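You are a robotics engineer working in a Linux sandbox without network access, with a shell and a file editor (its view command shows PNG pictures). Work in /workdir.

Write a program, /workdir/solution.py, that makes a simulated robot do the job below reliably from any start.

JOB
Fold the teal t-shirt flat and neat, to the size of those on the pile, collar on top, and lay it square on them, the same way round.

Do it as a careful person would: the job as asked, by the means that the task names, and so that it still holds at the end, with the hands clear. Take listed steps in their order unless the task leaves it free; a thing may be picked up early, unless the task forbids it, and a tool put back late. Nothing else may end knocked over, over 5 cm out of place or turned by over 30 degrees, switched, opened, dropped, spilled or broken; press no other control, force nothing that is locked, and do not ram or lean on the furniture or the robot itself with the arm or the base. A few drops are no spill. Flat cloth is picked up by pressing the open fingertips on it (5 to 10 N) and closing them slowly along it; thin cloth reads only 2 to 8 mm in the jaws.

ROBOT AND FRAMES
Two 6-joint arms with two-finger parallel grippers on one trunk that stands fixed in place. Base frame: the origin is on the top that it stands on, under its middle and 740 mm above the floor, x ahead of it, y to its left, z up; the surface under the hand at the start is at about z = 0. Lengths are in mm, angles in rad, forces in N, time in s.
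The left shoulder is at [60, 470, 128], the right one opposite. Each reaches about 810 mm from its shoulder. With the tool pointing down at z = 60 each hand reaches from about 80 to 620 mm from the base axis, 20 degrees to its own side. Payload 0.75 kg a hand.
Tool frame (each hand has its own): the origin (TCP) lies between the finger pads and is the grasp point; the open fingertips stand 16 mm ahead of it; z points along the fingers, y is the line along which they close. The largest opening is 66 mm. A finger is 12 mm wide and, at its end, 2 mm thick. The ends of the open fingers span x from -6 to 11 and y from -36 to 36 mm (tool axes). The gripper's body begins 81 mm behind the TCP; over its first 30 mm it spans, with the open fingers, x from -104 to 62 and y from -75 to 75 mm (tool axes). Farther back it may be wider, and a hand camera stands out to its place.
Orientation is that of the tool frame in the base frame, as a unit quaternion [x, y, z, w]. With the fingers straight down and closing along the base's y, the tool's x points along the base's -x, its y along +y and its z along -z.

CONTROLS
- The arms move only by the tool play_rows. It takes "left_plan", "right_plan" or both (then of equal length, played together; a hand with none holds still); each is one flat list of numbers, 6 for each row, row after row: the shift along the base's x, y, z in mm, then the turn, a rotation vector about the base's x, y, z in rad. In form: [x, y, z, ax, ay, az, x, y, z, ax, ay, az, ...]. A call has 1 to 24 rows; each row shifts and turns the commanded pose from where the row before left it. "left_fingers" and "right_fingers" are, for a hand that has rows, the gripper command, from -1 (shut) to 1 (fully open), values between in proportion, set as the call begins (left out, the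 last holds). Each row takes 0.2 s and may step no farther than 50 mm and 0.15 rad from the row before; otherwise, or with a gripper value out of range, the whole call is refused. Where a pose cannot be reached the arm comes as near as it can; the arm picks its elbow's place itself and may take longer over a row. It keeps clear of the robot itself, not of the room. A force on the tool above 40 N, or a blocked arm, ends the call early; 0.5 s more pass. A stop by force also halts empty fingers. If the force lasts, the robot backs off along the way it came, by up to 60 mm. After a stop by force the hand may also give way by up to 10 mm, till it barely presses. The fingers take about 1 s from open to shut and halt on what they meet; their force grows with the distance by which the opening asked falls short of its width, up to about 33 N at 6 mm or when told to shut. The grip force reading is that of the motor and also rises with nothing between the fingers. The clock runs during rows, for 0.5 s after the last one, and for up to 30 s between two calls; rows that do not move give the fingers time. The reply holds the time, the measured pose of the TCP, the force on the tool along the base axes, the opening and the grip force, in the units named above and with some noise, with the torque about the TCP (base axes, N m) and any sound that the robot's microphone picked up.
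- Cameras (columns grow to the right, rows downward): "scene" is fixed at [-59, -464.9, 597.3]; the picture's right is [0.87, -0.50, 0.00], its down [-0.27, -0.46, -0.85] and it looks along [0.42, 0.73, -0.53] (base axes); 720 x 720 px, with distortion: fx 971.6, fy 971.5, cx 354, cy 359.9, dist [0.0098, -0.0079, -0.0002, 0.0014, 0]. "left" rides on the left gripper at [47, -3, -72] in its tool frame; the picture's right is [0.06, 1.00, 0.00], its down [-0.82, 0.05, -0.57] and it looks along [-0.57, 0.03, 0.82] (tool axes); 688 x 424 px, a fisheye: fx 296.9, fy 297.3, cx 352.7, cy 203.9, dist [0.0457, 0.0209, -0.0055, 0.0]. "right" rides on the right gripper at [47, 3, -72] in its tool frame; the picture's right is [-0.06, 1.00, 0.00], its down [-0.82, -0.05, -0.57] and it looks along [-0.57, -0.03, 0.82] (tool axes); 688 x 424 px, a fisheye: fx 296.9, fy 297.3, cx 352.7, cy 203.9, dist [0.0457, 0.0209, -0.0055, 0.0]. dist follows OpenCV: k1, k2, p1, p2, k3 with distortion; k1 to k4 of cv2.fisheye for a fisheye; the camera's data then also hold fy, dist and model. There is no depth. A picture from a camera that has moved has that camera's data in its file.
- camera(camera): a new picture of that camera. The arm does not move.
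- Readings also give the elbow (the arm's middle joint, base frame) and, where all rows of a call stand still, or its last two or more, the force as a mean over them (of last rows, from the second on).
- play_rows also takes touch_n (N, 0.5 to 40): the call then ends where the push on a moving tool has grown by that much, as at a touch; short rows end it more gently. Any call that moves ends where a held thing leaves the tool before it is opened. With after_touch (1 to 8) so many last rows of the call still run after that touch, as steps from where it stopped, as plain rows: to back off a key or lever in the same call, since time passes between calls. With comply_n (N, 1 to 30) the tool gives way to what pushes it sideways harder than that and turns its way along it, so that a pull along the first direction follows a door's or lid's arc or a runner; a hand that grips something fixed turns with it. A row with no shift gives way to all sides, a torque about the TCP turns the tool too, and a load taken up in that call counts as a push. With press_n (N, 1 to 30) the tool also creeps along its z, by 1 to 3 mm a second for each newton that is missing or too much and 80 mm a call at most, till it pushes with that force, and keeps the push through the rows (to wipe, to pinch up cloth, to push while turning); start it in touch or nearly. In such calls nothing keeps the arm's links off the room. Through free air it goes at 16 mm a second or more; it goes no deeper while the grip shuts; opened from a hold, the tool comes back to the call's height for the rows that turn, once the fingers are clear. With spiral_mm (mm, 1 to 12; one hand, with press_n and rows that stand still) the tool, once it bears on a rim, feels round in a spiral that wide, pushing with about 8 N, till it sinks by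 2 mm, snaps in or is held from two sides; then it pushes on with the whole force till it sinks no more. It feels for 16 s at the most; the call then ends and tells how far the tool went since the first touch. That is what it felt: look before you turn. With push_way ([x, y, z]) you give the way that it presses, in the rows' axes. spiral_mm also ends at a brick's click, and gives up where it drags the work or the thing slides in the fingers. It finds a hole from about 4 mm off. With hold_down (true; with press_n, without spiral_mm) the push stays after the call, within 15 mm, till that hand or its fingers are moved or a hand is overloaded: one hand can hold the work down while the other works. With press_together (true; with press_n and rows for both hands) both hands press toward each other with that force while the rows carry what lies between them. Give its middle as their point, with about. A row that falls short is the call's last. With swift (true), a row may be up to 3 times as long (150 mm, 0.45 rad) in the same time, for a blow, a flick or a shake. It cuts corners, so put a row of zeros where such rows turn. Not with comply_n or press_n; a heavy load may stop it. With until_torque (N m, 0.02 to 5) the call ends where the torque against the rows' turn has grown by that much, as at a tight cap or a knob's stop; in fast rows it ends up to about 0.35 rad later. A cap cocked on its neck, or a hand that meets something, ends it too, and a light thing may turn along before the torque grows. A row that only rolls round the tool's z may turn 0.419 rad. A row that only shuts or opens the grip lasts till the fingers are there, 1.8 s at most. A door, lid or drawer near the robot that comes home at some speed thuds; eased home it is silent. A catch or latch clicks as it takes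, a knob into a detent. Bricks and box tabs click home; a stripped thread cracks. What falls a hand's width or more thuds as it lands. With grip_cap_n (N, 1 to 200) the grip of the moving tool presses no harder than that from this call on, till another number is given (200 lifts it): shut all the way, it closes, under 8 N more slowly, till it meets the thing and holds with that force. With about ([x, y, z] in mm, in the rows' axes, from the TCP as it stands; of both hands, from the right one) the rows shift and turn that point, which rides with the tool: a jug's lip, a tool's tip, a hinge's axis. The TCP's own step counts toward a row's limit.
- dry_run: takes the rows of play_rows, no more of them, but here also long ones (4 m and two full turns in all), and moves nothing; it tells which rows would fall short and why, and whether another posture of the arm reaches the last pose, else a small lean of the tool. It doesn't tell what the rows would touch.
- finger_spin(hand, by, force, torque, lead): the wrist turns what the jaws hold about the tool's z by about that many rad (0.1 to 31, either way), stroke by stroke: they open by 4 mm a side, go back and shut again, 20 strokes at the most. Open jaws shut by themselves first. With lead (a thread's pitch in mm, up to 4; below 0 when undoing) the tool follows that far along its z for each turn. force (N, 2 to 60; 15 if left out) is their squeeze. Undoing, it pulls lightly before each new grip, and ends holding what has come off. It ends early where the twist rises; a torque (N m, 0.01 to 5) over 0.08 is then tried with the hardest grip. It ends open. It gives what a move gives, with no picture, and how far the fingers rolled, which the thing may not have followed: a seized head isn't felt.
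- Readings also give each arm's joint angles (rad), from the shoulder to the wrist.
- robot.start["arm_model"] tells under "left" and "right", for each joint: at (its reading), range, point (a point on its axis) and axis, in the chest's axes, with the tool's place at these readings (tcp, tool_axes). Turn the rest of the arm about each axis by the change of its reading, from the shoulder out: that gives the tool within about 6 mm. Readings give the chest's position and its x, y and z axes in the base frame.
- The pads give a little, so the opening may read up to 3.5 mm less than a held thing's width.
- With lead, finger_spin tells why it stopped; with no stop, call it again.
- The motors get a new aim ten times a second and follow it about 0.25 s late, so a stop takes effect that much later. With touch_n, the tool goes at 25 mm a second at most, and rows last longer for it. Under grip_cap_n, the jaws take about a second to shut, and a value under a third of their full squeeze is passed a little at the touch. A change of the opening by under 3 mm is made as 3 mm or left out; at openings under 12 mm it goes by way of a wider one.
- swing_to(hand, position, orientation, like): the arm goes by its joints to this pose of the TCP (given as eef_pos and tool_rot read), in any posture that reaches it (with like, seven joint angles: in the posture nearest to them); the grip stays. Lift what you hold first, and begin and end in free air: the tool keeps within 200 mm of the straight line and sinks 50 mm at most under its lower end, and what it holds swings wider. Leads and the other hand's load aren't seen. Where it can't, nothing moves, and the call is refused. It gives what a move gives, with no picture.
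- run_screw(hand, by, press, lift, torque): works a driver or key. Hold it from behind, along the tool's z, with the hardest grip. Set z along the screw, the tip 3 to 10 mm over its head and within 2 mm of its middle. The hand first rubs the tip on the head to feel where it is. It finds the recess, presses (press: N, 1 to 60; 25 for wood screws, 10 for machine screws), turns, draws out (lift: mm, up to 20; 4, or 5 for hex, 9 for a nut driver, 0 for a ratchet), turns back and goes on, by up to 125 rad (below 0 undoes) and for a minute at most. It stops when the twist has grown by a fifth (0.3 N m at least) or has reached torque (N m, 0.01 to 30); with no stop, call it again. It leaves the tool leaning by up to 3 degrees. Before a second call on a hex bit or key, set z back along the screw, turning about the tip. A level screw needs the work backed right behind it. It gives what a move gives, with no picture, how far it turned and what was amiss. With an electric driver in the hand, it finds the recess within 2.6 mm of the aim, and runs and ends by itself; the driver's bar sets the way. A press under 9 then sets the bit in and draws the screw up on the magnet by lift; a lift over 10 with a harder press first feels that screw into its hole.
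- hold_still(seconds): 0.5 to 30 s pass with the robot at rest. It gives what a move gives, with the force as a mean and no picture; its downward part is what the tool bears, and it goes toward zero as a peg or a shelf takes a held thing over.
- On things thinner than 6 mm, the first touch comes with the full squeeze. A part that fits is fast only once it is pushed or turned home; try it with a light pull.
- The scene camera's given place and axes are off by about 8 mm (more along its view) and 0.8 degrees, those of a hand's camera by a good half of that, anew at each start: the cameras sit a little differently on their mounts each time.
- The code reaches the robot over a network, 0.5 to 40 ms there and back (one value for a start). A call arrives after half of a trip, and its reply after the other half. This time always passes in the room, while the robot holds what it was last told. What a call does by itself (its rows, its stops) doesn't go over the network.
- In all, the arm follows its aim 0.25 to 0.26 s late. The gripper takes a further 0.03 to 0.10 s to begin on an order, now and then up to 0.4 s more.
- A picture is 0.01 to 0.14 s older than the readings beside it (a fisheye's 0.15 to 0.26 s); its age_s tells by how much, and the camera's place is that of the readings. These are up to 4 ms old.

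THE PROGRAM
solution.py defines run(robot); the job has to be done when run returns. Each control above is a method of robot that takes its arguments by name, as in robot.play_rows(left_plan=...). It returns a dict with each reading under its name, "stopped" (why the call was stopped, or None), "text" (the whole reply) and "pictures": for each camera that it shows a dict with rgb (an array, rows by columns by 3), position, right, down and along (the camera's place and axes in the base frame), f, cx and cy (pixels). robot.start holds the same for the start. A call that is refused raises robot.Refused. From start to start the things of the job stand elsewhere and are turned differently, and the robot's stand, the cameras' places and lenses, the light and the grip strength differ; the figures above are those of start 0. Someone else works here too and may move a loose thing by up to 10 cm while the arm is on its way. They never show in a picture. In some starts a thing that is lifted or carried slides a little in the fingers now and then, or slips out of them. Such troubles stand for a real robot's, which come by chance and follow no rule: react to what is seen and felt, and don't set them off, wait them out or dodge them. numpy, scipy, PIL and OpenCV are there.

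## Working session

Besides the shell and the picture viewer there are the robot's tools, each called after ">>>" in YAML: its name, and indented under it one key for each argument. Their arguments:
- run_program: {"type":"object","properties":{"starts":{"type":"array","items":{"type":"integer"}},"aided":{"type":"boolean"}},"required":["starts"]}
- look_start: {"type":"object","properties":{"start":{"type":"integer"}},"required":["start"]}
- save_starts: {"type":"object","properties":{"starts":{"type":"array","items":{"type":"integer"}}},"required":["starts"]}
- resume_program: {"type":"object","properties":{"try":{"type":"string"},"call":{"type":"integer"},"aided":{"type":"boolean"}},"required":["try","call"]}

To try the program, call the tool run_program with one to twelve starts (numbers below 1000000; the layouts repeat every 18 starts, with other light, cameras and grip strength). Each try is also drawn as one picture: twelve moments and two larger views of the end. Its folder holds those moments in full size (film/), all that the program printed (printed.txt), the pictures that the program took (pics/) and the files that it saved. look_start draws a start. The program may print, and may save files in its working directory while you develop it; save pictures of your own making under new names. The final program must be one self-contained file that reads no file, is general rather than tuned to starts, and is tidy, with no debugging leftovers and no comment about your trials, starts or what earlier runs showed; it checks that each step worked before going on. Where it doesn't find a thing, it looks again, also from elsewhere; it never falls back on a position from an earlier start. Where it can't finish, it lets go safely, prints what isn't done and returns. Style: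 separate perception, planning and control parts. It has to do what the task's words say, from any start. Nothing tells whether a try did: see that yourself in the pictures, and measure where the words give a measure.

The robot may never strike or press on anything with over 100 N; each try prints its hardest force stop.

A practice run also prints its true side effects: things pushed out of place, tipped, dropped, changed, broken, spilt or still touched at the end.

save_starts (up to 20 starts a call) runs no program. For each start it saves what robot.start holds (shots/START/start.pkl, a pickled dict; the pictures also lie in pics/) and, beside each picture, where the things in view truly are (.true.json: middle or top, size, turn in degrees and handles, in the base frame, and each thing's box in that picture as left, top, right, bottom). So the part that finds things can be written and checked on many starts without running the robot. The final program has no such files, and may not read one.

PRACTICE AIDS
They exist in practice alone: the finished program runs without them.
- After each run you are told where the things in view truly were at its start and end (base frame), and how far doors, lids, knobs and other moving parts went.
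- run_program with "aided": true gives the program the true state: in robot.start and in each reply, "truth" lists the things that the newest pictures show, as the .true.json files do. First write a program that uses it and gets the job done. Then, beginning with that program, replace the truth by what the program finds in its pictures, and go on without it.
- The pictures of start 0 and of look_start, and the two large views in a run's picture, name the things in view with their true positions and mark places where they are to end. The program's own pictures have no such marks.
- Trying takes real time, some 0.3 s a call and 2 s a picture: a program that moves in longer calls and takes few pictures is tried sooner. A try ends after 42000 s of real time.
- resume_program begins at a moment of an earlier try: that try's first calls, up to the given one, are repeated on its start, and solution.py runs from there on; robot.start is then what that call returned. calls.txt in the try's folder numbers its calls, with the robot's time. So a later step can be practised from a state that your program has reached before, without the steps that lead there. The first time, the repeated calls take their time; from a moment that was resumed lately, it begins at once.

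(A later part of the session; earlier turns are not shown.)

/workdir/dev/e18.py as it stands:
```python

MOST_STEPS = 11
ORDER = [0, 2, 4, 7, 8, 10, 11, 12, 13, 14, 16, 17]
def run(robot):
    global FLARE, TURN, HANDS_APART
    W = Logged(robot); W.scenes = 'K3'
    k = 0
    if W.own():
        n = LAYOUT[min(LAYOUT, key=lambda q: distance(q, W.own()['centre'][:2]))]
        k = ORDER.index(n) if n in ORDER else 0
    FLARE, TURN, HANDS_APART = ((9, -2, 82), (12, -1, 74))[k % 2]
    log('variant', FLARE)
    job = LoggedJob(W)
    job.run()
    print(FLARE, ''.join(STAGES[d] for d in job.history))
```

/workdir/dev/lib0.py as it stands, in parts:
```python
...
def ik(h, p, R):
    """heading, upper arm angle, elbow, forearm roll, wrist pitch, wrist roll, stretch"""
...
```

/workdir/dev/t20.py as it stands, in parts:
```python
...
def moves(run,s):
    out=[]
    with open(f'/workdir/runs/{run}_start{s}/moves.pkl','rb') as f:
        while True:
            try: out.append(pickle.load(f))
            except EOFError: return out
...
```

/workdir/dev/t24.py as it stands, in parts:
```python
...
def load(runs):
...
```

>>> run_program:
  starts: [882810,413174,253696,769039,981638,611956,194555,92820,634189,448898,496600,317627]
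  aided: true

```text
start 882810: the program ran to its end; ended at 250 s after 120 calls; force stops 0; side effects: none; picture: runs/018_start882810/film.png
truly, at the start (base frame, mm): teal t-shirt middle [312.0, 22.0, 24.0], its own corners (two of the hem, then the upper outer ends) [[281.0, 36.0, 1.0], [272.0, 12.0, 1.0], [329.0, -67.0, 1.0], [214.0, 90.0, 1.0]], the middle of its top edge [322.0, 68.0, 1.0], 25% lying open; folded teal t-shirt middle [137.0, -228.0, 49.0]; folded teal t-shirt middle [143.0, -226.0, 29.0]; folded teal t-shirt middle [135.0, -223.0, 9.0]; lint roller middle [503.0, 508.0, 25.0], turned -78.0 degrees
truly, at the end (base frame, mm): teal t-shirt middle [126.0, -233.0, 71.0], its own corners (two of the hem, then the upper outer ends) [[192.0, -180.0, 79.0], [227.0, -237.0, 67.0], [145.0, -188.0, 73.0], [181.0, -268.0, 75.0]], the middle of its top edge [228.0, -195.0, 67.0], 24% lying open; folded teal t-shirt middle [134.0, -230.0, 45.0]; folded teal t-shirt middle [142.0, -228.0, 27.0]; folded teal t-shirt middle [135.0, -224.0, 8.0]; lint roller middle [503.0, 508.0, 25.0], turned -78.0 degrees; sticky notes middle [565.0, -501.0, 5.0], turned -95.0 degrees
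Done.
9 ABJK

start 413174: the program ran to its end; ended at 247 s after 121 calls; force stops 0; side effects: none; picture: runs/018_start413174/film.png
truly, at the start (base frame, mm): teal t-shirt middle [220.0, 99.0, 19.0], its own corners (two of the hem, then the upper outer ends) [[187.0, 108.0, -5.0], [182.0, 83.0, -5.0], [250.0, 14.0, -5.0], [113.0, 152.0, -5.0]], the middle of its top edge [223.0, 147.0, -5.0], 25% lying open; folded teal t-shirt middle [119.0, -206.0, 43.0]; folded teal t-shirt middle [125.0, -204.0, 23.0]; folded teal t-shirt middle [117.0, -201.0, 3.0]
truly, at the end (base frame, mm): teal t-shirt middle [103.0, -211.0, 64.0], its own corners (two of the hem, then the upper outer ends) [[178.0, -113.0, 58.0], [167.0, -181.0, 79.0], [124.0, -177.0, 72.0], [159.0, -277.0, 61.0]], the middle of its top edge [201.0, -171.0, 55.0], 24% lying open; folded teal t-shirt middle [113.0, -208.0, 38.0]; folded teal t-shirt middle [122.0, -205.0, 20.0]; folded teal t-shirt middle [116.0, -202.0, 2.0]; lint roller middle [466.0, 535.0, 19.0], turned -76.0 degrees; sticky notes middle [567.0, -470.0, -1.0], turned -93.0 degrees
Done.
12 ABJK

start 253696: the program ran to its end; ended at 271 s after 131 calls; force stops 0; side effects: none; picture: runs/018_start253696/film.png
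truly, at the start (base frame, mm): teal t-shirt middle [330.0, 46.0, 23.0], its own corners (two of the hem, then the upper outer ends) [[301.0, 64.0, -1.0], [290.0, 41.0, -1.0], [338.0, -44.0, -1.0], [241.0, 125.0, -1.0]], the middle of its top edge [346.0, 91.0, -1.0], 25% lying open; folded teal t-shirt middle [182.0, -222.0, 47.0]; folded teal t-shirt middle [188.0, -221.0, 27.0]; folded teal t-shirt middle [181.0, -218.0, 7.0]; lint roller middle [597.0, 482.0, 23.0], turned -91.0 degrees
truly, at the end (base frame, mm): teal t-shirt middle [170.0, -221.0, 68.0], its own corners (two of the hem, then the upper outer ends) [[266.0, -144.0, 68.0], [233.0, -218.0, 74.0], [208.0, -163.0, 74.0], [212.0, -289.0, 67.0]], the middle of its top edge [264.0, -182.0, 65.0], 23% lying open; folded teal t-shirt middle [179.0, -224.0, 44.0]; folded teal t-shirt middle [187.0, -222.0, 25.0]; folded teal t-shirt middle [180.0, -218.0, 7.0]; sticky notes middle [448.0, -517.0, 3.0], turned -108.0 degrees; lint roller middle [597.0, 482.0, 23.0], turned -91.0 degrees
Done.
9 ABJK

start 769039: the program ran to its end; ended at 248 s after 121 calls; force stops 0; side effects: none; picture: runs/018_start769039/film.png
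truly, at the start (base frame, mm): teal t-shirt middle [219.0, 73.0, 22.0], its own corners (two of the hem, then the upper outer ends) [[196.0, 98.0, -2.0], [179.0, 79.0, -2.0], [201.0, -16.0, -2.0], [156.0, 173.0, -2.0]], the middle of its top edge [247.0, 112.0, -2.0], 25% lying open; folded teal t-shirt middle [202.0, -238.0, 46.0]; folded teal t-shirt middle [208.0, -238.0, 26.0]; folded teal t-shirt middle [201.0, -233.0, 6.0]; lint roller middle [472.0, 559.0, 22.0], turned -78.0 degrees
truly, at the end (base frame, mm): teal t-shirt middle [193.0, -232.0, 69.0], its own corners (two of the hem, then the upper outer ends) [[294.0, -152.0, 60.0], [279.0, -250.0, 71.0], [211.0, -203.0, 73.0], [229.0, -252.0, 64.0]], the middle of its top edge [300.0, -223.0, 58.0], 23% lying open; folded teal t-shirt middle [199.0, -239.0, 43.0]; folded teal t-shirt middle [207.0, -239.0, 24.0]; folded teal t-shirt middle [201.0, -234.0, 6.0]; lint roller middle [472.0, 559.0, 22.0], turned -78.0 degrees; sticky notes middle [534.0, -449.0, 2.0], turned -95.0 degrees
Done.
12 ABJK

start 981638: the program ran to its end; ended at 253 s after 121 calls; force stops 0; side effects: none; picture: runs/018_start981638/film.png
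truly, at the start (base frame, mm): teal t-shirt middle [205.0, 139.0, 19.0], its own corners (two of the hem, then the upper outer ends) [[174.0, 154.0, -4.0], [165.0, 131.0, -4.0], [219.0, 49.0, -5.0], [110.0, 211.0, -5.0]], the middle of its top edge [217.0, 185.0, -4.0], 25% lying open; sticky notes middle [572.0, -338.0, -1.0], turned -88.0 degrees; folded teal t-shirt middle [134.0, -185.0, 43.0]; folded teal t-shirt middle [140.0, -185.0, 23.0]; folded teal t-shirt middle [133.0, -180.0, 4.0]; lint roller middle [379.0, 654.0, 20.0], turned -71.0 degrees
truly, at the end (base frame, mm): teal t-shirt middle [123.0, -186.0, 65.0], its own corners (two of the hem, then the upper outer ends) [[219.0, -126.0, 61.0], [225.0, -218.0, 63.0], [174.0, -148.0, 71.0], [163.0, -172.0, 58.0]], the middle of its top edge [224.0, -165.0, 58.0], 26% lying open; folded teal t-shirt middle [131.0, -185.0, 40.0]; folded teal t-shirt middle [139.0, -185.0, 22.0]; folded teal t-shirt middle [133.0, -180.0, 3.0]; sticky notes middle [572.0, -338.0, -1.0], turned -88.0 degrees
Done.
9 ABJK

start 611956: the program ran to its end; ended at 247 s after 121 calls; force stops 0; side effects: none; picture: runs/018_start611956/film.png
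truly, at the start (base frame, mm): teal t-shirt middle [285.0, 159.0, 17.0], its own corners (two of the hem, then the upper outer ends) [[251.0, 159.0, -6.0], [254.0, 133.0, -6.0], [340.0, 87.0, -6.0], [168.0, 179.0, -7.0]], the middle of its top edge [274.0, 206.0, -6.0], 25% lying open; folded teal t-shirt middle [142.0, -214.0, 41.0]; folded teal t-shirt middle [148.0, -212.0, 22.0]; folded teal t-shirt middle [140.0, -210.0, 2.0]; lint roller middle [452.0, 598.0, 18.0], turned -76.0 degrees
truly, at the end (base frame, mm): teal t-shirt middle [132.0, -213.0, 64.0], its own corners (two of the hem, then the upper outer ends) [[218.0, -134.0, 55.0], [214.0, -196.0, 66.0], [145.0, -161.0, 67.0], [174.0, -209.0, 63.0]], the middle of its top edge [222.0, -165.0, 57.0], 23% lying open; folded teal t-shirt middle [139.0, -216.0, 38.0]; folded teal t-shirt middle [147.0, -213.0, 20.0]; folded teal t-shirt middle [140.0, -210.0, 1.0]; lint roller middle [452.0, 598.0, 18.0], turned -76.0 degrees; sticky notes middle [565.0, -406.0, -3.0], turned -93.0 degrees
Done.
12 ABJK

start 194555: the program ran to its end; ended at 249 s after 121 calls; force stops 0; side effects: none; picture: runs/018_start194555/film.png
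truly, at the start (base frame, mm): teal t-shirt middle [327.0, 42.0, 22.0], its own corners (two of the hem, then the upper outer ends) [[301.0, 64.0, -1.0], [286.0, 43.0, -1.0], [322.0, -48.0, -2.0], [250.0, 133.0, -2.0]], the middle of its top edge [349.0, 85.0, -1.0], 25% lying open; folded teal t-shirt middle [103.0, -193.0, 46.0]; folded teal t-shirt middle [109.0, -195.0, 26.0]; folded teal t-shirt middle [104.0, -188.0, 7.0]; lint roller middle [592.0, 510.0, 23.0], turned -89.0 degrees
truly, at the end (base frame, mm): teal t-shirt middle [94.0, -190.0, 68.0], its own corners (two of the hem, then the upper outer ends) [[198.0, -205.0, 62.0], [160.0, -240.0, 74.0], [151.0, -155.0, 73.0], [116.0, -268.0, 65.0]], the middle of its top edge [199.0, -211.0, 63.0], 22% lying open; folded teal t-shirt middle [98.0, -193.0, 42.0]; folded teal t-shirt middle [107.0, -195.0, 24.0]; folded teal t-shirt middle [103.0, -188.0, 6.0]; sticky notes middle [463.0, -492.0, 2.0], turned -106.0 degrees; lint roller middle [592.0, 510.0, 23.0], turned -89.0 degrees
Done.
9 ABJK

start 92820: the program ran to its end; ended at 124 s after 107 calls; force stops 1, the hardest at 40 N; side effects: none; picture: runs/018_start92820/film.png
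truly, at the start (base frame, mm): teal t-shirt middle [327.0, 69.0, 19.0], its own corners (two of the hem, then the upper outer ends) [[304.0, 94.0, -4.0], [287.0, 75.0, -4.0], [311.0, -20.0, -5.0], [261.0, 168.0, -5.0]], the middle of its top edge [354.0, 109.0, -4.0], 25% lying open; lint roller middle [582.0, 495.0, 20.0], turned -91.0 degrees; folded teal t-shirt middle [131.0, -211.0, 43.0]; folded teal t-shirt middle [136.0, -214.0, 23.0]; folded teal t-shirt middle [132.0, -207.0, 4.0]
truly, at the end (base frame, mm): teal t-shirt middle [328.0, 71.0, 14.0], its own corners (two of the hem, then the upper outer ends) [[302.0, 96.0, -4.0], [286.0, 75.0, -4.0], [314.0, -22.0, -5.0], [267.0, 145.0, -5.0]], the middle of its top edge [354.0, 109.0, -4.0], 26% lying open; folded teal t-shirt middle [131.0, -211.0, 43.0]; folded teal t-shirt middle [136.0, -214.0, 23.0]; sticky notes middle [417.0, -502.0, -1.0], turned -108.0 degrees; folded teal t-shirt middle [132.0, -207.0, 4.0]
Trouble: a move was stopped: stopped in row 14 (right hand): the arm was blocked; the commanded pose is now the measured one
Trouble: a move was stopped: stopped in row 6 (right hand): the arm was blocked; the commanded pose is now the measured one
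Trouble: the shirt is not where it was seen
Trouble: the left hand holds no cloth
Trouble: the shirt is not where it was seen
Trouble: the shirt is not where it was seen
Trouble: a move was stopped: stopped in row 4 (right hand): the force on the tool passed its limit at 40 N (the readings are from after the stop); the commanded pose is now the measured one
Not done: the shirt is not folded and on the pile.
12 !!!!!!!

start 634189: the program ran to its end; ended at 243 s after 121 calls; force stops 0; side effects: none; picture: runs/018_start634189/film.png
truly, at the start (base frame, mm): teal t-shirt middle [286.0, -5.0, 24.0], its own corners (two of the hem, then the upper outer ends) [[261.0, 18.0, 1.0], [245.0, -2.0, 1.0], [275.0, -95.0, 0.0], [215.0, 90.0, 0.0]], the middle of its top edge [310.0, 36.0, 1.0], 25% lying open; folded teal t-shirt middle [135.0, -244.0, 48.0]; folded teal t-shirt middle [141.0, -246.0, 28.0]; folded teal t-shirt middle [136.0, -239.0, 9.0]; lint roller middle [591.0, 396.0, 25.0], turned -93.0 degrees
truly, at the end (base frame, mm): teal t-shirt middle [126.0, -243.0, 70.0], its own corners (two of the hem, then the upper outer ends) [[244.0, -237.0, 63.0], [200.0, -275.0, 75.0], [166.0, -212.0, 71.0], [157.0, -288.0, 65.0]], the middle of its top edge [231.0, -266.0, 62.0], 23% lying open; folded teal t-shirt middle [132.0, -244.0, 46.0]; folded teal t-shirt middle [140.0, -246.0, 27.0]; folded teal t-shirt middle [136.0, -239.0, 8.0]; sticky notes middle [394.0, -594.0, 4.0], turned -110.0 degrees
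Done.
9 ABJK

start 448898: the program ran to its end; ended at 243 s after 120 calls; force stops 0; side effects: none; picture: runs/018_start448898/film.png
truly, at the start (base frame, mm): teal t-shirt middle [317.0, 104.0, 15.0], its own corners (two of the hem, then the upper outer ends) [[284.0, 115.0, -8.0], [278.0, 90.0, -8.0], [343.0, 17.0, -8.0], [213.0, 162.0, -9.0]], the middle of its top edge [322.0, 151.0, -8.0], 25% lying open; folded teal t-shirt middle [186.0, -223.0, 39.0]; folded teal t-shirt middle [192.0, -222.0, 20.0]; folded teal t-shirt middle [185.0, -218.0, 0.0]; lint roller middle [533.0, 557.0, 16.0], turned -83.0 degrees
truly, at the end (base frame, mm): teal t-shirt middle [174.0, -222.0, 61.0], its own corners (two of the hem, then the upper outer ends) [[272.0, -155.0, 54.0], [255.0, -239.0, 67.0], [212.0, -161.0, 66.0], [209.0, -307.0, 58.0]], the middle of its top edge [277.0, -200.0, 55.0], 24% lying open; folded teal t-shirt middle [181.0, -224.0, 37.0]; folded teal t-shirt middle [190.0, -223.0, 18.0]; folded teal t-shirt middle [184.0, -218.0, -1.0]; sticky notes middle [520.0, -452.0, -5.0], turned -100.0 degrees; lint roller middle [533.0, 557.0, 16.0], turned -83.0 degrees
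Done.
12 ABJK

start 496600: the program ran to its end; ended at 238 s after 119 calls; force stops 0; side effects: none; picture: runs/018_start496600/film.png
truly, at the start (base frame, mm): teal t-shirt middle [266.0, 68.0, 23.0], its own corners (two of the hem, then the upper outer ends) [[236.0, 85.0, -1.0], [225.0, 62.0, -1.0], [275.0, -22.0, -1.0], [175.0, 145.0, -1.0]], the middle of its top edge [280.0, 113.0, -1.0], 25% lying open; folded teal t-shirt middle [154.0, -261.0, 47.0]; folded teal t-shirt middle [160.0, -263.0, 27.0]; folded teal t-shirt middle [154.0, -257.0, 7.0]; lint roller middle [551.0, 468.0, 24.0], turned -86.0 degrees
truly, at the end (base frame, mm): teal t-shirt middle [142.0, -262.0, 72.0], its own corners (two of the hem, then the upper outer ends) [[220.0, -257.0, 87.0], [235.0, -336.0, 69.0], [189.0, -245.0, 85.0], [189.0, -270.0, 62.0]], the middle of its top edge [243.0, -300.0, 75.0], 24% lying open; folded teal t-shirt middle [149.0, -262.0, 44.0]; folded teal t-shirt middle [158.0, -263.0, 25.0]; folded teal t-shirt middle [153.0, -257.0, 7.0]; sticky notes middle [487.0, -540.0, 3.0], turned -103.0 degrees
Not done: the shirt is on the pile, but was not seen to be neat.
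9 ABJK

start 317627: the program ran to its end; ended at 253 s after 120 calls; force stops 0; side effects: none; picture: runs/018_start317627/film.png
truly, at the start (base frame, mm): teal t-shirt middle [321.0, 146.0, 19.0], its own corners (two of the hem, then the upper outer ends) [[301.0, 173.0, -4.0], [282.0, 156.0, -4.0], [295.0, 59.0, -4.0], [267.0, 252.0, -4.0]], the middle of its top edge [352.0, 182.0, -4.0], 25% lying open; folded teal t-shirt middle [192.0, -158.0, 44.0]; folded teal t-shirt middle [198.0, -157.0, 24.0]; folded teal t-shirt middle [190.0, -154.0, 4.0]; lint roller middle [526.0, 564.0, 20.0], turned -85.0 degrees
truly, at the end (base frame, mm): teal t-shirt middle [176.0, -159.0, 65.0], its own corners (two of the hem, then the upper outer ends) [[263.0, -71.0, 60.0], [283.0, -140.0, 64.0], [188.0, -132.0, 64.0], [209.0, -232.0, 65.0]], the middle of its top edge [283.0, -134.0, 66.0], 24% lying open; folded teal t-shirt middle [188.0, -160.0, 41.0]; folded teal t-shirt middle [196.0, -158.0, 22.0]; folded teal t-shirt middle [189.0, -154.0, 4.0]; sticky notes middle [475.0, -444.0, 0.0], turned -102.0 degrees
Done.
12 ABJK
```

```bash
cd /workdir/dev; D=../runs/018_start92820; cut -c1-250 $D/log.txt; python3 - <<'E'
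import pickle,numpy as np
f=open('/workdir/runs/018_start92820/moves.pkl','rb'); i=0
while 1:
    try: st,k,r=pickle.load(f)
    except EOFError: break
    if i<16 or r.get('stopped'): print(i,st,r['t'],'R',np.round(r['right_eef_pos']),np.round(r['right_joint angles'],2),'el',np.round(r['right_elbow']),'F',np.round(r['right_force']),'L',np.round(r['left_eef_pos']),np.round(r['left_force']),r.get('stopped') and r['stopped'][:40])
    i+=1
E
cat $D/pics/000_scene.json | tr -d ' \n' | cut -c1-200
```

```text
variant 12
   !!  5.8 right hand out of reach, appro row 1 (row 1: joint 3, 5 at its end (1 is at the shoulder); short by 7.0 mm and 0.07 rad)
   !!  7.1 right hand out of reach, appro row 1 (row 1: joint 3, 5 at its end (1 is at the shoulder); short by 8.0 mm and 0.07 rad)
   !!  8.5 right hand out of reach, appro row 1 (row 1: joint 3, 5 at its end (1 is at the shoulder); short by 9.0 mm and 0.07 rad)
   !!  9.7 right hand out of reach, appro row 1 (row 1: joint 3, 5 at its end (1 is at the shoulder); short by 6.0 mm and 0.07 rad)
 first t=9.7 w=26
   !!  16.2 right hand out of reach, appro row 1 (row 1: joint 3, 5 at its end (1 is at the shoulder); short by 9.0 mm and 0.07 rad)
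   !!  17.4 right hand out of reach, appro row 1 (row 1: joint 3, 5 at its end (1 is at the shoulder); short by 9.0 mm and 0.07 rad)
   !!  18.6 right hand out of reach, appro row 1 (row 1: joint 3, 5 at its end (1 is at the shoulder); short by 9.0 mm and 0.07 rad)
 pile t=18.6 w=63
   !! A 20.2 right hand out of reach, appro row 1 (row 1: joint 3, 5 at its end (1 is at the shoulder); short by 7.0 mm and 0.07 rad)
   !! A 21.4 right hand out of reach, appro row 1 (row 1: joint 3, 5 at its end (1 is at the shoulder); short by 7.0 mm and 0.07 rad)
   !! A 22.6 right hand out of reach, appro row 1 (row 1: joint 3, 5 at its end (1 is at the shoulder); short by 7.0 mm and 0.07 rad)
A survey t=22.6 w=75 open=0.25 top=64.0 own=[[304, 94, -4], [287, 75, -4], [311, -20, -5], [261, 168, -5]] neck=[354.0, 109.0, -4.0]
A plan t=22.6 w=87 stretch cost 156 end [array([470., 305.,  35.]), array([ 470., -145.,   35.])]
   !! A 28.5 right hand out of reach, appro row 3 (row 3: joint 5 at its end (1 is at the shoulder); short by 5.0 mm and 0.122 rad)
A aim t=28.5 w=92 shift=[ -3.  -3.  10. -11.] differs=[0.9 4.2]
A pressed t=38.1 w=131 | l [249 148   0] e=[ 1.7 -1.5 -0.8] yaw=-170 tilt=[0 0] g=42.6 F=[ 0  1 10] | r [298 -41   0] e=[10.9 18.7 51.7] yaw=192 tilt=[-10 -19] g=42.9 F=[2 3 3]
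   !! A 44.5 right hand out of reach, appro row 2 (row 2: joint 2, 3, 5 at its end (1 is at the shoulder); short by 29.0 mm and 0.105 rad)
   !! A 47.2 right hand out of reach, appro row 1 (row 1: joint 2, 3, 5 at its end (1 is at the shoulder); short by 9.0 mm and 0.105 rad)
   !! A 49.4 right hand out of reach, appro row 1 (row 1: joint 2, 3, 5 at its end (1 is at the shoulder); short by 9.0 mm and 0.105 rad)
   !! A 51.5 right hand out of reach, appro row 1 (row 1: joint 3, 5 at its end (1 is at the shoulder); short by 9.0 mm and 0.105 rad)
A survey t=51.5 w=279 open=0.26 top=57.0 own=[[302, 96, -4], [287, 75, -4], [311, -20, -5], [267, 145, -5]] neck=[354.0, 109.0, -4.0]
A plan t=51.5 w=283 stretch cost 171 end [array([470., 305.,  35.]), array([ 470., -145.,   35.])]
   !! A 55.9 right hand out of reach, appro row 1 (row 1: joint 3, 5 at its end (1 is at the shoulder); short by 24.0 mm and 0.087 rad)
A aim t=55.9 w=318 shift=[ -3.  -5.  35. -37.] differs=[2.1 3.1]
   !! A 58.3 right hand out of reach, appro row 1 (row 1: joint 3, 5 at its end (1 is at the shoulder); short by 11.0 mm and 0.105 rad)
   !! A 60.4 right hand out of reach, appro row 1 (row 1: joint 3, 5 at its end (1 is at the shoulder); short by 10.0 mm and 0.105 rad)
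   !! A 62.9 right hand out of reach, appro row 1 (row 1: joint 3, 5 at its end (1 is at the shoulder); short by 11.0 mm and 0.105 rad)
A survey t=62.9 w=338 open=0.26 top=56.0 own=[[302, 96, -4], [287, 75, -4], [311, -20, -5], [267, 145, -5]] neck=[354.0, 109.0, -4.0]
A plan t=62.9 w=343 stretch cost 161 end [array([470., 305.,  35.]), array([ 470., -145.,   35.])]
   !! A 68.4 right hand out of reach, appro row 1 (row 1: joint 3, 5 at its end (1 is at the shoulder); short by 4.0 mm and 0.017 rad)
A aim t=68.4 w=351 shift=[ 2.  0.  6. 20.] differs=[0.9 6.7]
   !! A 69.7 right hand out of reach, appro row 1 (row 1: joint 3, 5 at its end (1 is at the shoulder); short by 9.0 mm and 0.017 rad)
   !! A 70.4 right hand out of reach, appro row 1 (row 1: joint 3, 5 at its end (1 is at the shoulder); short by 11.0 mm and 0.017 rad)
   !! A 71.1 right hand out of reach, appro row 1 (row 1: joint 3, 5 at its end (1 is at the shoulder); short by 0.0 mm and 0.0 rad)
A pressed t=71.1 w=355 | l [274 153   0] e=[-18.7  -2.3 135.1] yaw=-119 tilt=[-3 -1] g=42.6 F=[ 2 -1  2] | r [204  25   0] e=[105.6 -45.4  62.8] yaw=190 tilt=[-11 -17] g=42.9 F=[-2 -3 -4]
   !! A 72.6 right hand out of reach, appro row 2 (row 2: joint 3, 5 at its end (1 is at the shoulder); short by 0.0 mm and 0.0 rad)
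A shut t=72.6 w=356 | l [274 153   0] e=[-18.5  -1.9 131.1] yaw=-119 tilt=[-3 -1] g=0.0 F=[1 0 2] | r [204  25   0] e=[106.6 -44.   74.6] yaw=190 tilt=[-10 -16] g=0.0 F=[3 6 3]
   !! A 75.3 right hand out of reach, appro row 2 (row 2: joint 3, 5 at its end (1 is at the shoulder); short by 8.0 mm and 0.017 rad)
   !! A 76.0 right hand out of reach, appro row 1 (row 1: joint 3, 5 at its end (1 is at the shoulder); short by 8.0 mm and 0.017 rad)
   !! A 76.9 right hand out of reach, appro row 2 (row 2: joint 2, 3, 5 at its end (1 is at the shoulder); short by 0.0 mm and 0.0 rad)
A pressed t=76.9 w=360 | l [275 149   0] e=[-17.4   0.8 107.7] yaw=-98 tilt=[-3 -1] g=42.9 F=[0 0 5] | r [209  27   0] e=[ 98.8 -42.6  72.2] yaw=190 tilt=[-10 -15] g=42.9 F=[4 7 2]
   !! A 78.5 right hand out of reach, appro row 2 (row 2: joint 2, 3, 5 at its end (1 is at the shoulder); short by 0.0 mm and 0.0 rad)
A shut t=78.5 w=361 | l [275 149   0] e=[-16.    0.9 104.5] yaw=-97 tilt=[-3 -1] g=0.0 F=[1 1 6] | r [209  27   0] e=[ 98.4 -43.   70.8] yaw=190 tilt=[-10 -16] g=0.0 F=[ 1  2 -2]
   !! A 81.2 right hand out of reach, appro row 1 (row 1: joint 2, 3, 5 at its end (1 is at the shoulder); short by 8.0 mm and 0.035 rad)
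   !! A 82.0 right hand out of reach, appro row 1 (row 1: joint 2, 3, 5 at its end (1 is at the shoulder); short by 11.0 mm and 0.017 rad)
   !! A 82.9 right hand out of reach, appro row 2 (row 2: joint 2, 3, 5 at its end (1 is at the shoulder); short by 0.0 mm and 0.0 rad)
A pressed t=82.9 w=365 | l [277 144   0] e=[-16.6   5.3  91.7] yaw=-85 tilt=[-2 -1] g=42.9 F=[-2  6  6] | r [214  28   0] e=[106.2 -52.7  60.3] yaw=190 tilt=[-11 -16] g=43.2 F=[ 1 -9 -4]
   !! A 84.5 right hand out of reach, appro row 2 (row 2: joint 2, 3, 5 at its end (1 is at the shoulder); short by 0.0 mm and 0.0 rad)
A shut t=84.5 w=366 | l [277 144   0] e=[-14.1   5.3  90.2] yaw=-84 tilt=[-2 -1] g=0.0 F=[-3  9  8] | r [214  28   0] e=[107.4 -53.5  62.7] yaw=190 tilt=[-11 -16] g=0.0 F=[ 7  0 -4]
   !! A 85.2 left hand out of reach, approa row 1 (row 1: the arm would meet the other arm; short by 13.0 mm and 0.0 rad)
   !! A 85.2 right hand out of reach, appro row 1 (row 1: joint 2, 3, 5 at its end (1 is at the shoulder); short by 4.0 mm and 0.0 rad)
A at t=85.2 w=366 | l [263 149 115] e=[ -1.3   2.1 -22.5] yaw=-85 tilt=[-3  0] g=0.0 F=[-5 11  1] | r [321 -25  88] e=[ -0.8   0.4 -24.5] yaw=190 tilt=[-11 -16] g=0.0 F=[ 6  0 -1]
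   !! A 86.1 right hand out of reach, appro row 2 (row 2: joint 5 at its end (1 is at the shoulder); short by 7.0 mm and 0.0 rad)
   !! A 88.5 right hand out of reach, appro row 2 (row 2: joint 5 at its end (1 is at the shoulder); short by 21.0 mm and 0.087 rad)
   !! A 91.1 right hand out of reach, appro row 1 (row 1: joint 5 at its end (1 is at the shoulder); short by 10.0 mm and 0.105 rad)
   !! A 93.2 right hand out of reach, appro row 1 (row 1: joint 5 at its end (1 is at the shoulder); short by 10.0 mm and 0.105 rad)
   !! A 95.3 right hand out of reach, appro row 1 (row 1: joint 3, 5 at its end (1 is at the shoulder); short by 9.0 mm and 0.105 rad)
A survey t=95.3 w=379 open=0.26 top=56.0 own=[[302, 96, -4], [287, 75, -4], [311, -20, -5], [267, 145, -5]] neck=[354.0, 109.0, -4.0]
A plan t=95.3 w=382 stretch cost 286 end [array([470., 305.,  97.]), array([ 470., -145.,   97.])]
   !! A 99.8 right hand out of reach, appro row 1 (row 1: joint 3, 5 at its end (1 is at the shoulder); short by 27.0 mm and 0.105 rad)
A aim t=99.8 w=387 shift=[ -1.   2.  45. -42.] differs=[ 0.7 11.8]
   !! A 102.2 right hand out of reach, appro row 1 (row 1: joint 3, 5 at its end (1 is at the shoulder); short by 8.0 mm and 0.105 rad)
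   !! A 104.5 right hand out of reach, appro row 1 (row 1: joint 3, 5 at its end (1 is at the shoulder); short by 9.0 mm and 0.105 rad)
   !! A 106.6 right hand out of reach, appro row 1 (row 1: joint 3, 5 at its end (1 is at the shoulder); short by 8.0 mm and 0.105 rad)
A survey t=106.6 w=397 open=0.26 top=56.0 own=[[302, 96, -4], [287, 75, -4], [311, -20, -5], [267, 145, -5]] neck=[354.0, 109.0, -4.0]
A plan t=106.6 w=400 stretch cost 336 end [array([470., 305.,  97.]), array([ 470., -145.,   97.])]
A aim t=114.3 w=419 shift=[  7.   9.  45. -41.] differs=[ 2.8 24. ]
0 start 0.0 R [352. -28. 210.] [0.99 0.9  0.   0.19 0.   2.09 0.98] el [ 210. -244.  269.] F [ 0. -0. -1.] L [370. 321. 223.] [-0. -0. -0.] None
1  4.6 R [268. -34. 334.] [0.96 0.74 0.   0.06 0.51 2.2  1.34] el [ 201. -267.  308.] F [2. 2. 3.] L [162. 172. 353.] [-1.  3. -3.] stopped in row 14 (right hand): the arm 
2  5.8 R [267. -36. 338.] [0.96 0.75 0.   0.03 0.51 2.21 1.34] el [ 202. -267.  308.] F [3. 4. 7.] L [162. 172. 353.] [-0.  4. -2.] None
3  7.1 R [267. -36. 338.] [0.96 0.75 0.   0.03 0.51 2.21 1.34] el [ 202. -267.  308.] F [2. 5. 7.] L [162. 172. 353.] [-1.  3. -2.] None
4  8.5 R [267. -36. 338.] [0.96 0.75 0.   0.03 0.51 2.21 1.34] el [ 202. -267.  308.] F [2. 6. 6.] L [162. 172. 353.] [-1.  4. -4.] None
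5  9.7 R [267. -36. 338.] [0.96 0.75 0.   0.03 0.51 2.21 1.34] el [ 202. -267.  308.] F [4. 4. 7.] L [162. 172. 353.] [-1.  2. -3.] None
6  16.2 R [267. -36. 338.] [0.96 0.75 0.   0.03 0.51 2.21 1.34] el [ 202. -267.  308.] F [3. 4. 6.] L [162. 172. 353.] [-1.  3. -4.] None
7  17.4 R [267. -36. 338.] [0.96 0.75 0.   0.03 0.51 2.21 1.34] el [ 202. -267.  308.] F [4. 4. 7.] L [162. 172. 353.] [-1.  1. -3.] None
8  18.6 R [267. -36. 338.] [0.96 0.75 0.   0.03 0.51 2.21 1.34] el [ 202. -267.  308.] F [3. 4. 6.] L [162. 172. 353.] [-0.  2. -3.] None
9 A 20.2 R [267. -36. 338.] [0.96 0.75 0.   0.03 0.51 2.21 1.34] el [ 202. -267.  308.] F [3. 5. 6.] L [162. 172. 353.] [-1.  3. -3.] None
10 A 21.4 R [267. -36. 338.] [0.96 0.75 0.   0.03 0.51 2.21 1.34] el [ 202. -267.  308.] F [3. 5. 6.] L [162. 172. 353.] [-1.  2. -3.] None
11 A 22.6 R [267. -36. 338.] [0.96 0.75 0.   0.03 0.51 2.21 1.34] el [ 202. -267.  308.] F [3. 5. 7.] L [162. 172. 353.] [-1.  3. -3.] None
12 A 27.4 R [267. -36. 338.] [0.96 0.75 0.   0.03 0.51 2.21 1.34] el [ 202. -267.  308.] F [4. 5. 6.] L [162. 172. 353.] [-1.  2. -3.] None
13 A 28.5 R [269. -37. 321.] [0.96 0.73 0.   0.14 0.49 2.21 1.08] el [ 200. -269.  312.] F [1. 1. 0.] L [170. 168. 336.] [ 1. -6.  4.] None
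14 A 34.0 R [307.  -9.  73.] [ 1.06  1.24  0.    0.03  0.08  2.21 -2.08] el [ 209. -207.  171.] F [3. 4. 4.] L [246. 148.  54.] [ 0. -0.  2.] None
15 A 35.1 R [306.  -9.  68.] [ 1.06  1.24  0.    0.03  0.06  2.21 -2.17] el [ 208. -205.  168.] F [2. 3. 4.] L [248. 148.  42.] [-0. -0.  2.] None
18 A 41.7 R [306.  -9.  68.] [ 1.07  1.24  0.    0.03  0.05  2.21 -2.3 ] el [ 206. -204.  168.] F [1. 3. 1.] L [249. 144.  14.] [ 0. -1.  3.] stopped in row 6 (right hand): the arm w
69 A 116.1 R [306.   6.  69.] [ 0.96  0.97  0.    0.61  0.39  1.82 -1.26] el [ 222. -241.  249.] F [-4. -5. -1.] L [250. 137. 174.] [ 1. -2.  1.] stopped in row 4 (right hand): the force
{"position":[-126.3,434.0,760.4],"right":[-0.6719,-0.7407,0.0],"down":[-0.5174,0.4693,-0.7156],"along":[0.53,-0.4808,-0.6985],"f":793.4,"cx":354.0,"cy":359.9,"fy":793.3,"dist":[0.0098,-0.0079,-0.0002,
```

View /workdir/runs/018_start92820/film.png

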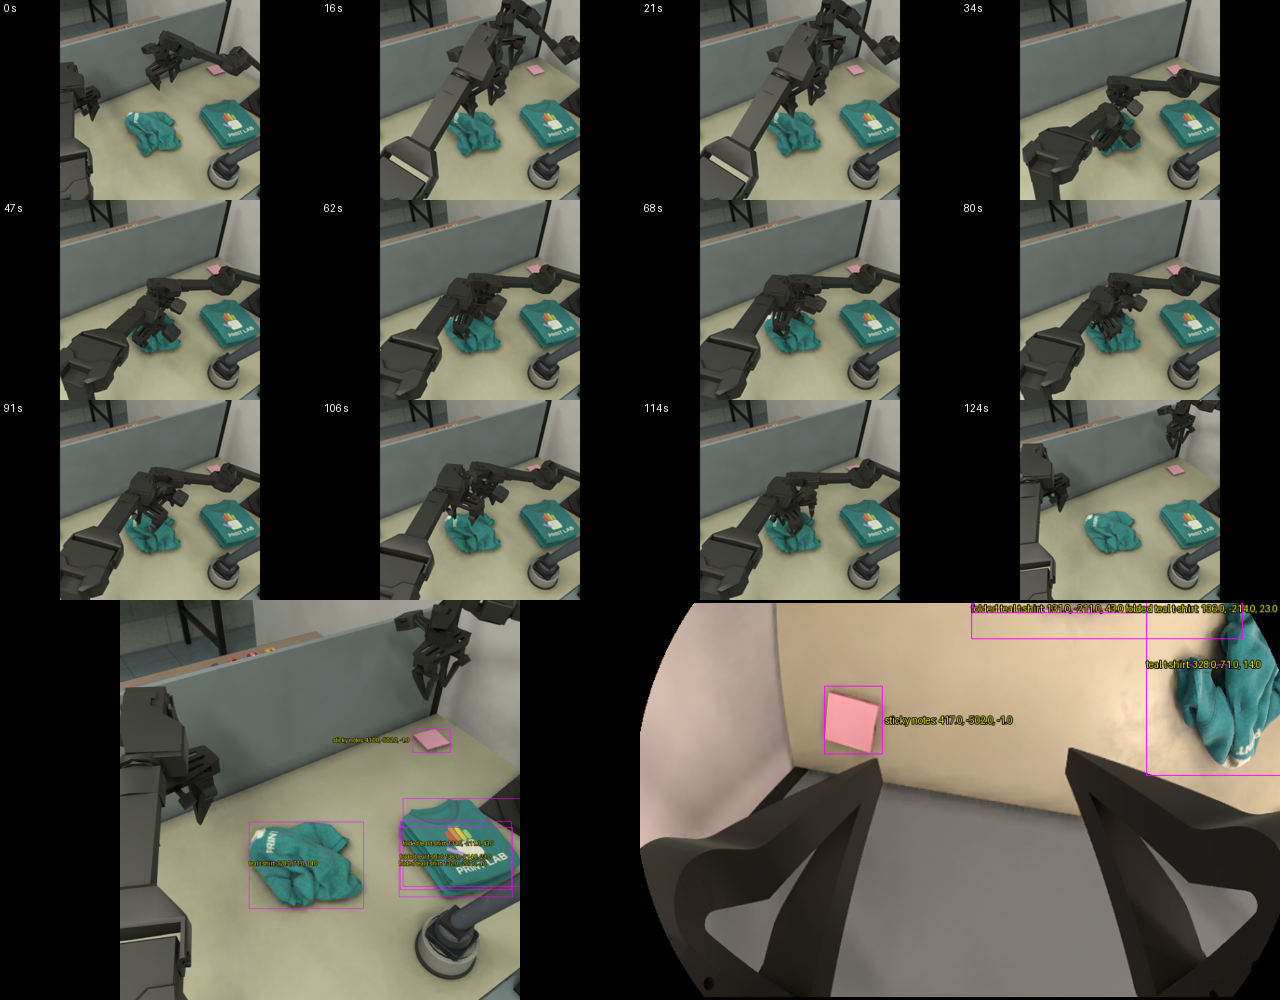

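```bash
cd /workdir/dev; cat > /tmp/q.py <<'E'
import pickle,numpy as np,glob
exec(open('/workdir/dev/lib0.py').read())
def moves(D):
    f=open(D+'/moves.pkl','rb'); o=[]
    while 1:
        try: o.append(pickle.load(f))
        except EOFError: return o
M=moves('/workdir/runs/018_start92820')
for i in (1,2):
  r=M[i-1][2]; p=np.array(r['right_eef_pos']); R=Rot.from_quat(r['right_tool_rot']); print(np.round(ik('right',p,R),2))
  for v in np.reshape(M[i][1]['right_plan'],(-1,6)):
    p=p+v[:3]; R=Rot.from_rotvec(v[3:])*R; print(p.round(),np.round(ik('right',p,R),2))
  print(M[i][2]['text'][:900])
print([k for k in M[2][2]])
S=[]
for D in sorted(glob.glob('/workdir/runs/01*_start*')):
    try: M=moves(D)
    except FileNotFoundError: continue
    if M[0][0]!='start': continue
    r=M[0][2]; S.append((min(r['left_joint angles'][3],r['right_joint angles'][3]),D[14:],np.round(r['left_eef_pos']),np.round(r['right_eef_pos']),r['left_joint angles'][3:6:2],r['right_joint angles'][3:6:2]))
S.sort(key=lambda s:s[0]); print(len(S))
for s in S[:10]+S[-3:]: print(*s)
P=np.array([np.r_[s[2],s[3]] for s in S]); print(P.min(0),P.max(0))
print(M[0][2]['arm_model']['right'])
E
python3 /tmp/q.py; grep -h '!!' ../runs/01[3-8]*/log.txt | grep -v 'joint [235, ]* at' | cut -c1-150 | head -20; grep -c '!!' ../runs/01[3-8]*/log.txt | grep -v ':0'
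```

```text
[9.9000e-01 1.0700e+00 3.0000e-02 0.0000e+00 2.0700e+00 9.8000e-01
 6.0581e+02]
[352. -30. 212.] [9.7000e-01 8.9000e-01 3.7000e-01 4.0000e-02 1.8600e+00 9.8000e-01
 5.9551e+02]
[352. -31. 212.] [9.500e-01 8.000e-01 5.400e-01 8.000e-02 1.730e+00 9.600e-01 5.842e+02]
[323. -56. 229.] [9.7000e-01 6.9000e-01 6.6000e-01 1.0000e-01 1.7700e+00 9.8000e-01
 5.7295e+02]
[295. -81. 245.] [9.8000e-01 6.0000e-01 7.6000e-01 1.1000e-01 1.8400e+00 1.0000e+00
 5.6246e+02]
[ 267. -106.  262.] [9.8000e-01 4.6000e-01 9.2000e-01 1.7000e-01 1.8200e+00 1.0100e+00
 5.4265e+02]
[ 238. -132.  278.] [9.7000e-01 3.3000e-01 1.0500e+00 2.2000e-01 1.8300e+00 1.0200e+00
 5.2453e+02]
[ 210. -158.  295.] [9.7000e-01 2.2000e-01 1.1500e+00 2.8000e-01 1.8500e+00 1.0400e+00
 5.0824e+02]
[ 181. -183.  311.] [9.7000e-01 1.1000e-01 1.2400e+00 3.4000e-01 1.8900e+00 1.0600e+00
 4.9393e+02]
[ 153. -209.  328.] [9.6000e-01 0.0000e+00 1.3000e+00 4.0000e-01 1.9300e+00 1.0900e+00
 4.8173e+02]
[ 125. -235.  345.] [ 9.6000e-01 -1.0000e-01  1.3600e+00  4.6000e-01  1.9800e+00  1.1300e+00
  4.7178e+02]
[ 125. -235.  345.] [ 9.6000e-01 -1.0000e-01  1.3600e+00  4.6000e-01  1.9800e+00  1.1300e+00
  4.7178e+02]
[ 125. -235.  345.] [ 9.6000e-01 -1.0000e-01  1.3600e+00  4.6000e-01  1.9800e+00  1.1300e+00
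  4.7178e+02]
[ 125. -235.  345.] [ 9.6000e-01 -1.0000e-01  1.3600e+00  4.6000e-01  1.9800e+00  1.1300e+00
  4.7178e+02]
[ 125. -235.  345.] [ 9.6000e-01 -1.0000e-01  1.3600e+00  4.6000e-01  1.9800e+00  1.1300e+00
  4.7178e+02]
t: 4.6
left_eef_pos: [162.3, 171.9, 353.2]
left_tool_rot: [0.001, 1.0, 0.003, 0.004]
left_force: [-1.0, 2.7, -2.9]
left_mean force: [-1.6, 4.16, -4.39]
left_wrist_torque: [-0.19, -0.01, -0.04]
left_finger_gap: 66.0
left_finger_force: 0.1
left_joint angles: [1.248, -0.059, 0.0, 1.213, -0.01, 1.991, 1.241]
left_elbow: [72.9, 430.9, 431.1]
right_eef_pos: [267.7, -34.5, 334.4]
right_tool_rot: [0.022, 0.979, 0.141, -0.147]
right_force: [1.5, 2.0, 3.2]
right_mean force: [0.74, 1.81, -1.83]
right_wrist_torque: [0.1, -0.08, -0.08]
right_finger_gap: 66.0
right_finger_force: 0.0
right_joint angles: [0.962, 0.744, 0.0, 0.056, 0.508, 2.201, 1.339]
right_elbow: [201.0, -267.1, 308.1]
left joints allow a turn about the tool's z of: [4.189, -1.745]
right joints allow a turn about the tool's z of: [0.0, 0.0]
chest position: [-0.1, 0.1, 127.9]
chest axes: [[1.0, 0.0, 0.0], [0.0, 1.0, 0.0], [0.0, 0.0, 1.0
[9.6000e-01 8.0000e-01 1.5000e-01 4.6000e-01 2.0700e+00 1.2600e+00
 6.0429e+02]
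[266. -38. 340.] [9.5000e-01 6.6000e-01 3.9000e-01 4.7000e-01 1.9200e+00 1.1900e+00
 5.9416e+02]
[266. -38. 339.] [9.3000e-01 5.7000e-01 5.6000e-01 5.0000e-01 1.7900e+00 1.1400e+00
 5.8189e+02]
[249. -75. 344.] [9.1000e-01 4.5000e-01 7.3000e-01 5.2000e-01 1.8200e+00 1.1100e+00
 5.6551e+02]
[ 231. -112.  348.] [8.8000e-01 3.4000e-01 8.7000e-01 5.3000e-01 1.8700e+00 1.0900e+00
 5.4964e+02]
[ 214. -149.  352.] [8.3000e-01 2.0000e-01 1.0500e+00 5.8000e-01 1.8700e+00 1.0300e+00
 5.2366e+02]
[ 196. -186.  355.] [7.6000e-01 7.0000e-02 1.2000e+00 6.3000e-01 1.8900e+00 9.7000e-01
 4.9954e+02]
[ 179. -224.  359.] [ 6.8000e-01 -4.0000e-02  1.3300e+00  6.8000e-01  1.9400e+00  9.1000e-01
  4.7756e+02]
[ 161. -261.  363.] [ 5.7000e-01 -1.5000e-01  1.4300e+00  7.3000e-01  2.0200e+00  8.5000e-01
  4.5801e+02]
[ 161. -261.  363.] [ 5.7000e-01 -1.5000e-01  1.4300e+00  7.3000e-01  2.0200e+00  8.5000e-01
  4.5801e+02]
[ 161. -261.  363.] [ 5.7000e-01 -1.5000e-01  1.4300e+00  7.3000e-01  2.0200e+00  8.5000e-01
  4.5801e+02]
[ 161. -261.  363.] [ 5.7000e-01 -1.5000e-01  1.4300e+00  7.3000e-01  2.0200e+00  8.5000e-01
  4.5801e+02]
[ 161. -261.  363.] [ 5.7000e-01 -1.5000e-01  1.4300e+00  7.3000e-01  2.0200e+00  8.5000e-01
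  4.5801e+02]
t: 5.8
left_eef_pos: [162.3, 171.9, 353.2]
left_tool_rot: [0.001, 1.0, 0.003, 0.004]
left_force: [-0.4, 3.8, -2.2]
left_wrist_torque: [-0.15, -0.01, 0.01]
left_finger_gap: 66.0
left_finger_force: 0.1
left_joint angles: [1.248, -0.059, 0.0, 1.213, -0.01, 1.991, 1.241]
left_elbow: [72.9, 430.9, 431.1]
right_eef_pos: [266.6, -35.8, 338.0]
right_tool_rot: [0.02, 0.978, 0.146, -0.145]
right_force: [3.1, 4.5, 6.7]
right_wrist_torque: [0.18, -0.09, -0.11]
right_finger_gap: 66.0
right_finger_force: 0.2
right_joint angles: [0.962, 0.747, 0.0, 0.033, 0.513, 2.208, 1.342]
right_elbow: [201.9, -267.0, 307.9]
right hand out of reach, approached as far as the arm can: row 1 (row 1: joint 3, 5 at its end (1 is at the shoulder); short by 7.0 mm and 0.07 rad)
left joints allow a turn about the tool's z of: [4.189, -1.745]
right joints allow a turn about the tool's z of: [0.0, 0.0]
chest position: [-0.1, 
['stopped', 'text', 't', 'left_eef_pos', 'left_tool_rot', 'left_force', 'left_wrist_torque', 'left_finger_gap', 'left_finger_force', 'left_joint angles', 'left_elbow', 'right_eef_pos', 'right_tool_rot', 'right_force', 'right_wrist_torque', 'right_finger_gap', 'right_finger_force', 'right_joint angles', 'right_elbow', 'right hand out of reach, approached as far as the arm can', "left joints allow a turn about the tool's z of", "right joints allow a turn about the tool's z of", 'chest position', 'chest axes', 'stops so far']
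108
0.188 018_start92820 [370. 321. 223.] [352. -28. 210.] [1.637, 1.56] [0.188, 2.094]
0.257 015_start967478 [295. 297. 330.] [352. -28. 217.] [1.408, 1.911] [0.257, 2.051]
0.265 012_start413711 [382. 421. 246.] [351. -32. 222.] [1.632, 1.625] [0.265, 2.058]
0.288 017_start355200 [307. 284. 314.] [288.   2. 225.] [1.422, 1.855] [0.288, 2.054]
0.293 010_start6 [389. 322. 228.] [351. -35. 225.] [1.557, 1.587] [0.293, 2.053]
0.293 011_start6 [389. 322. 228.] [351. -35. 225.] [1.557, 1.587] [0.293, 2.053]
0.394 013_start175398 [293. 332. 334.] [288.  -2. 226.] [1.456, 1.925] [0.394, 2.005]
0.421 012_start318394 [279. 218. 329.] [352. -35. 219.] [1.25, 1.925] [0.421, 1.979]
0.482 015_start191717 [335. 378. 260.] [289.  -3. 221.] [1.7, 1.672] [0.482, 1.953]
0.541 012_start625280 [304. 288. 333.] [289.  -4. 217.] [1.349, 1.925] [0.541, 1.918]
1.71 017_start903461 [314. 340. 262.] [ 395. -471.  203.] [1.71, 1.676] [1.733, 1.492]
1.731 016_start474758 [284. 364. 285.] [ 395. -471.  203.] [1.731, 1.766] [1.733, 1.491]
1.733 012_start443147 [329. 352. 247.] [ 395. -471.  203.] [1.733, 1.628] [1.733, 1.492]
[ 263.   80.  221.  272. -471.  203.] [410. 452. 340. 403.   2. 278.]
{'at': [-0.00052, -0.06702, 0.0, 1.73364, -0.00279, 1.49086, -0.00262], 'range': [[-3.05433, 3.05433], [-1.81514, 1.22173], [0.0, 0.0], [0.03491, 3.10669], [-3.05433, 3.05433], [-1.8326, 2.19911], [-3.05433, 3.05433]], 'point': [[60.0, -470.0, -48.0], [60.0, -470.0, 0.0], [60.0, -470.0, 0.0], [99.3, -470.0, 303.3], [298.4, -470.1, 284.2], [398.0, -470.2, 274.6], [396.3, -470.5, 169.9]], 'axis': [[0.0, 0.0, 1.0], [0.0005, 1.0, 0.0], [0.0, 0.0, 0.0], [0.0005, 1.0, 0.0], [0.9954, -0.0005, -0.0957], [0.0002, 1.0, -0.0028], [-0.0158, -0.0028, -0.9999]], 'slides': [False, False, False, False, False, False, False], 'tcp':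 [394.9, -470.7, 74.9], 'tool_axes': [[-0.9999, -0.0016, 0.015], [-0.0016, 1.0, -0.0028], [-0.015, -0.0028, -0.9999]]}
   !! B 135.0 left hand out of reach, approa row 16 (row 16: the arm would meet the other arm; short by 7.0 mm and 0.0 rad)
   !! B 144.5 right hand out of reach, appro row 2 (row 2: the arm would meet the robot's body; short by 3.0 mm and 0.0 rad)
   !! A 85.2 left hand out of reach, approa row 1 (row 1: the arm would meet the other arm; short by 13.0 mm and 0.0 rad)
../runs/014_start883937/log.txt:3
../runs/016_start568180/log.txt:4
../runs/016_start815510/log.txt:1
../runs/018_start92820/log.txt:43
```

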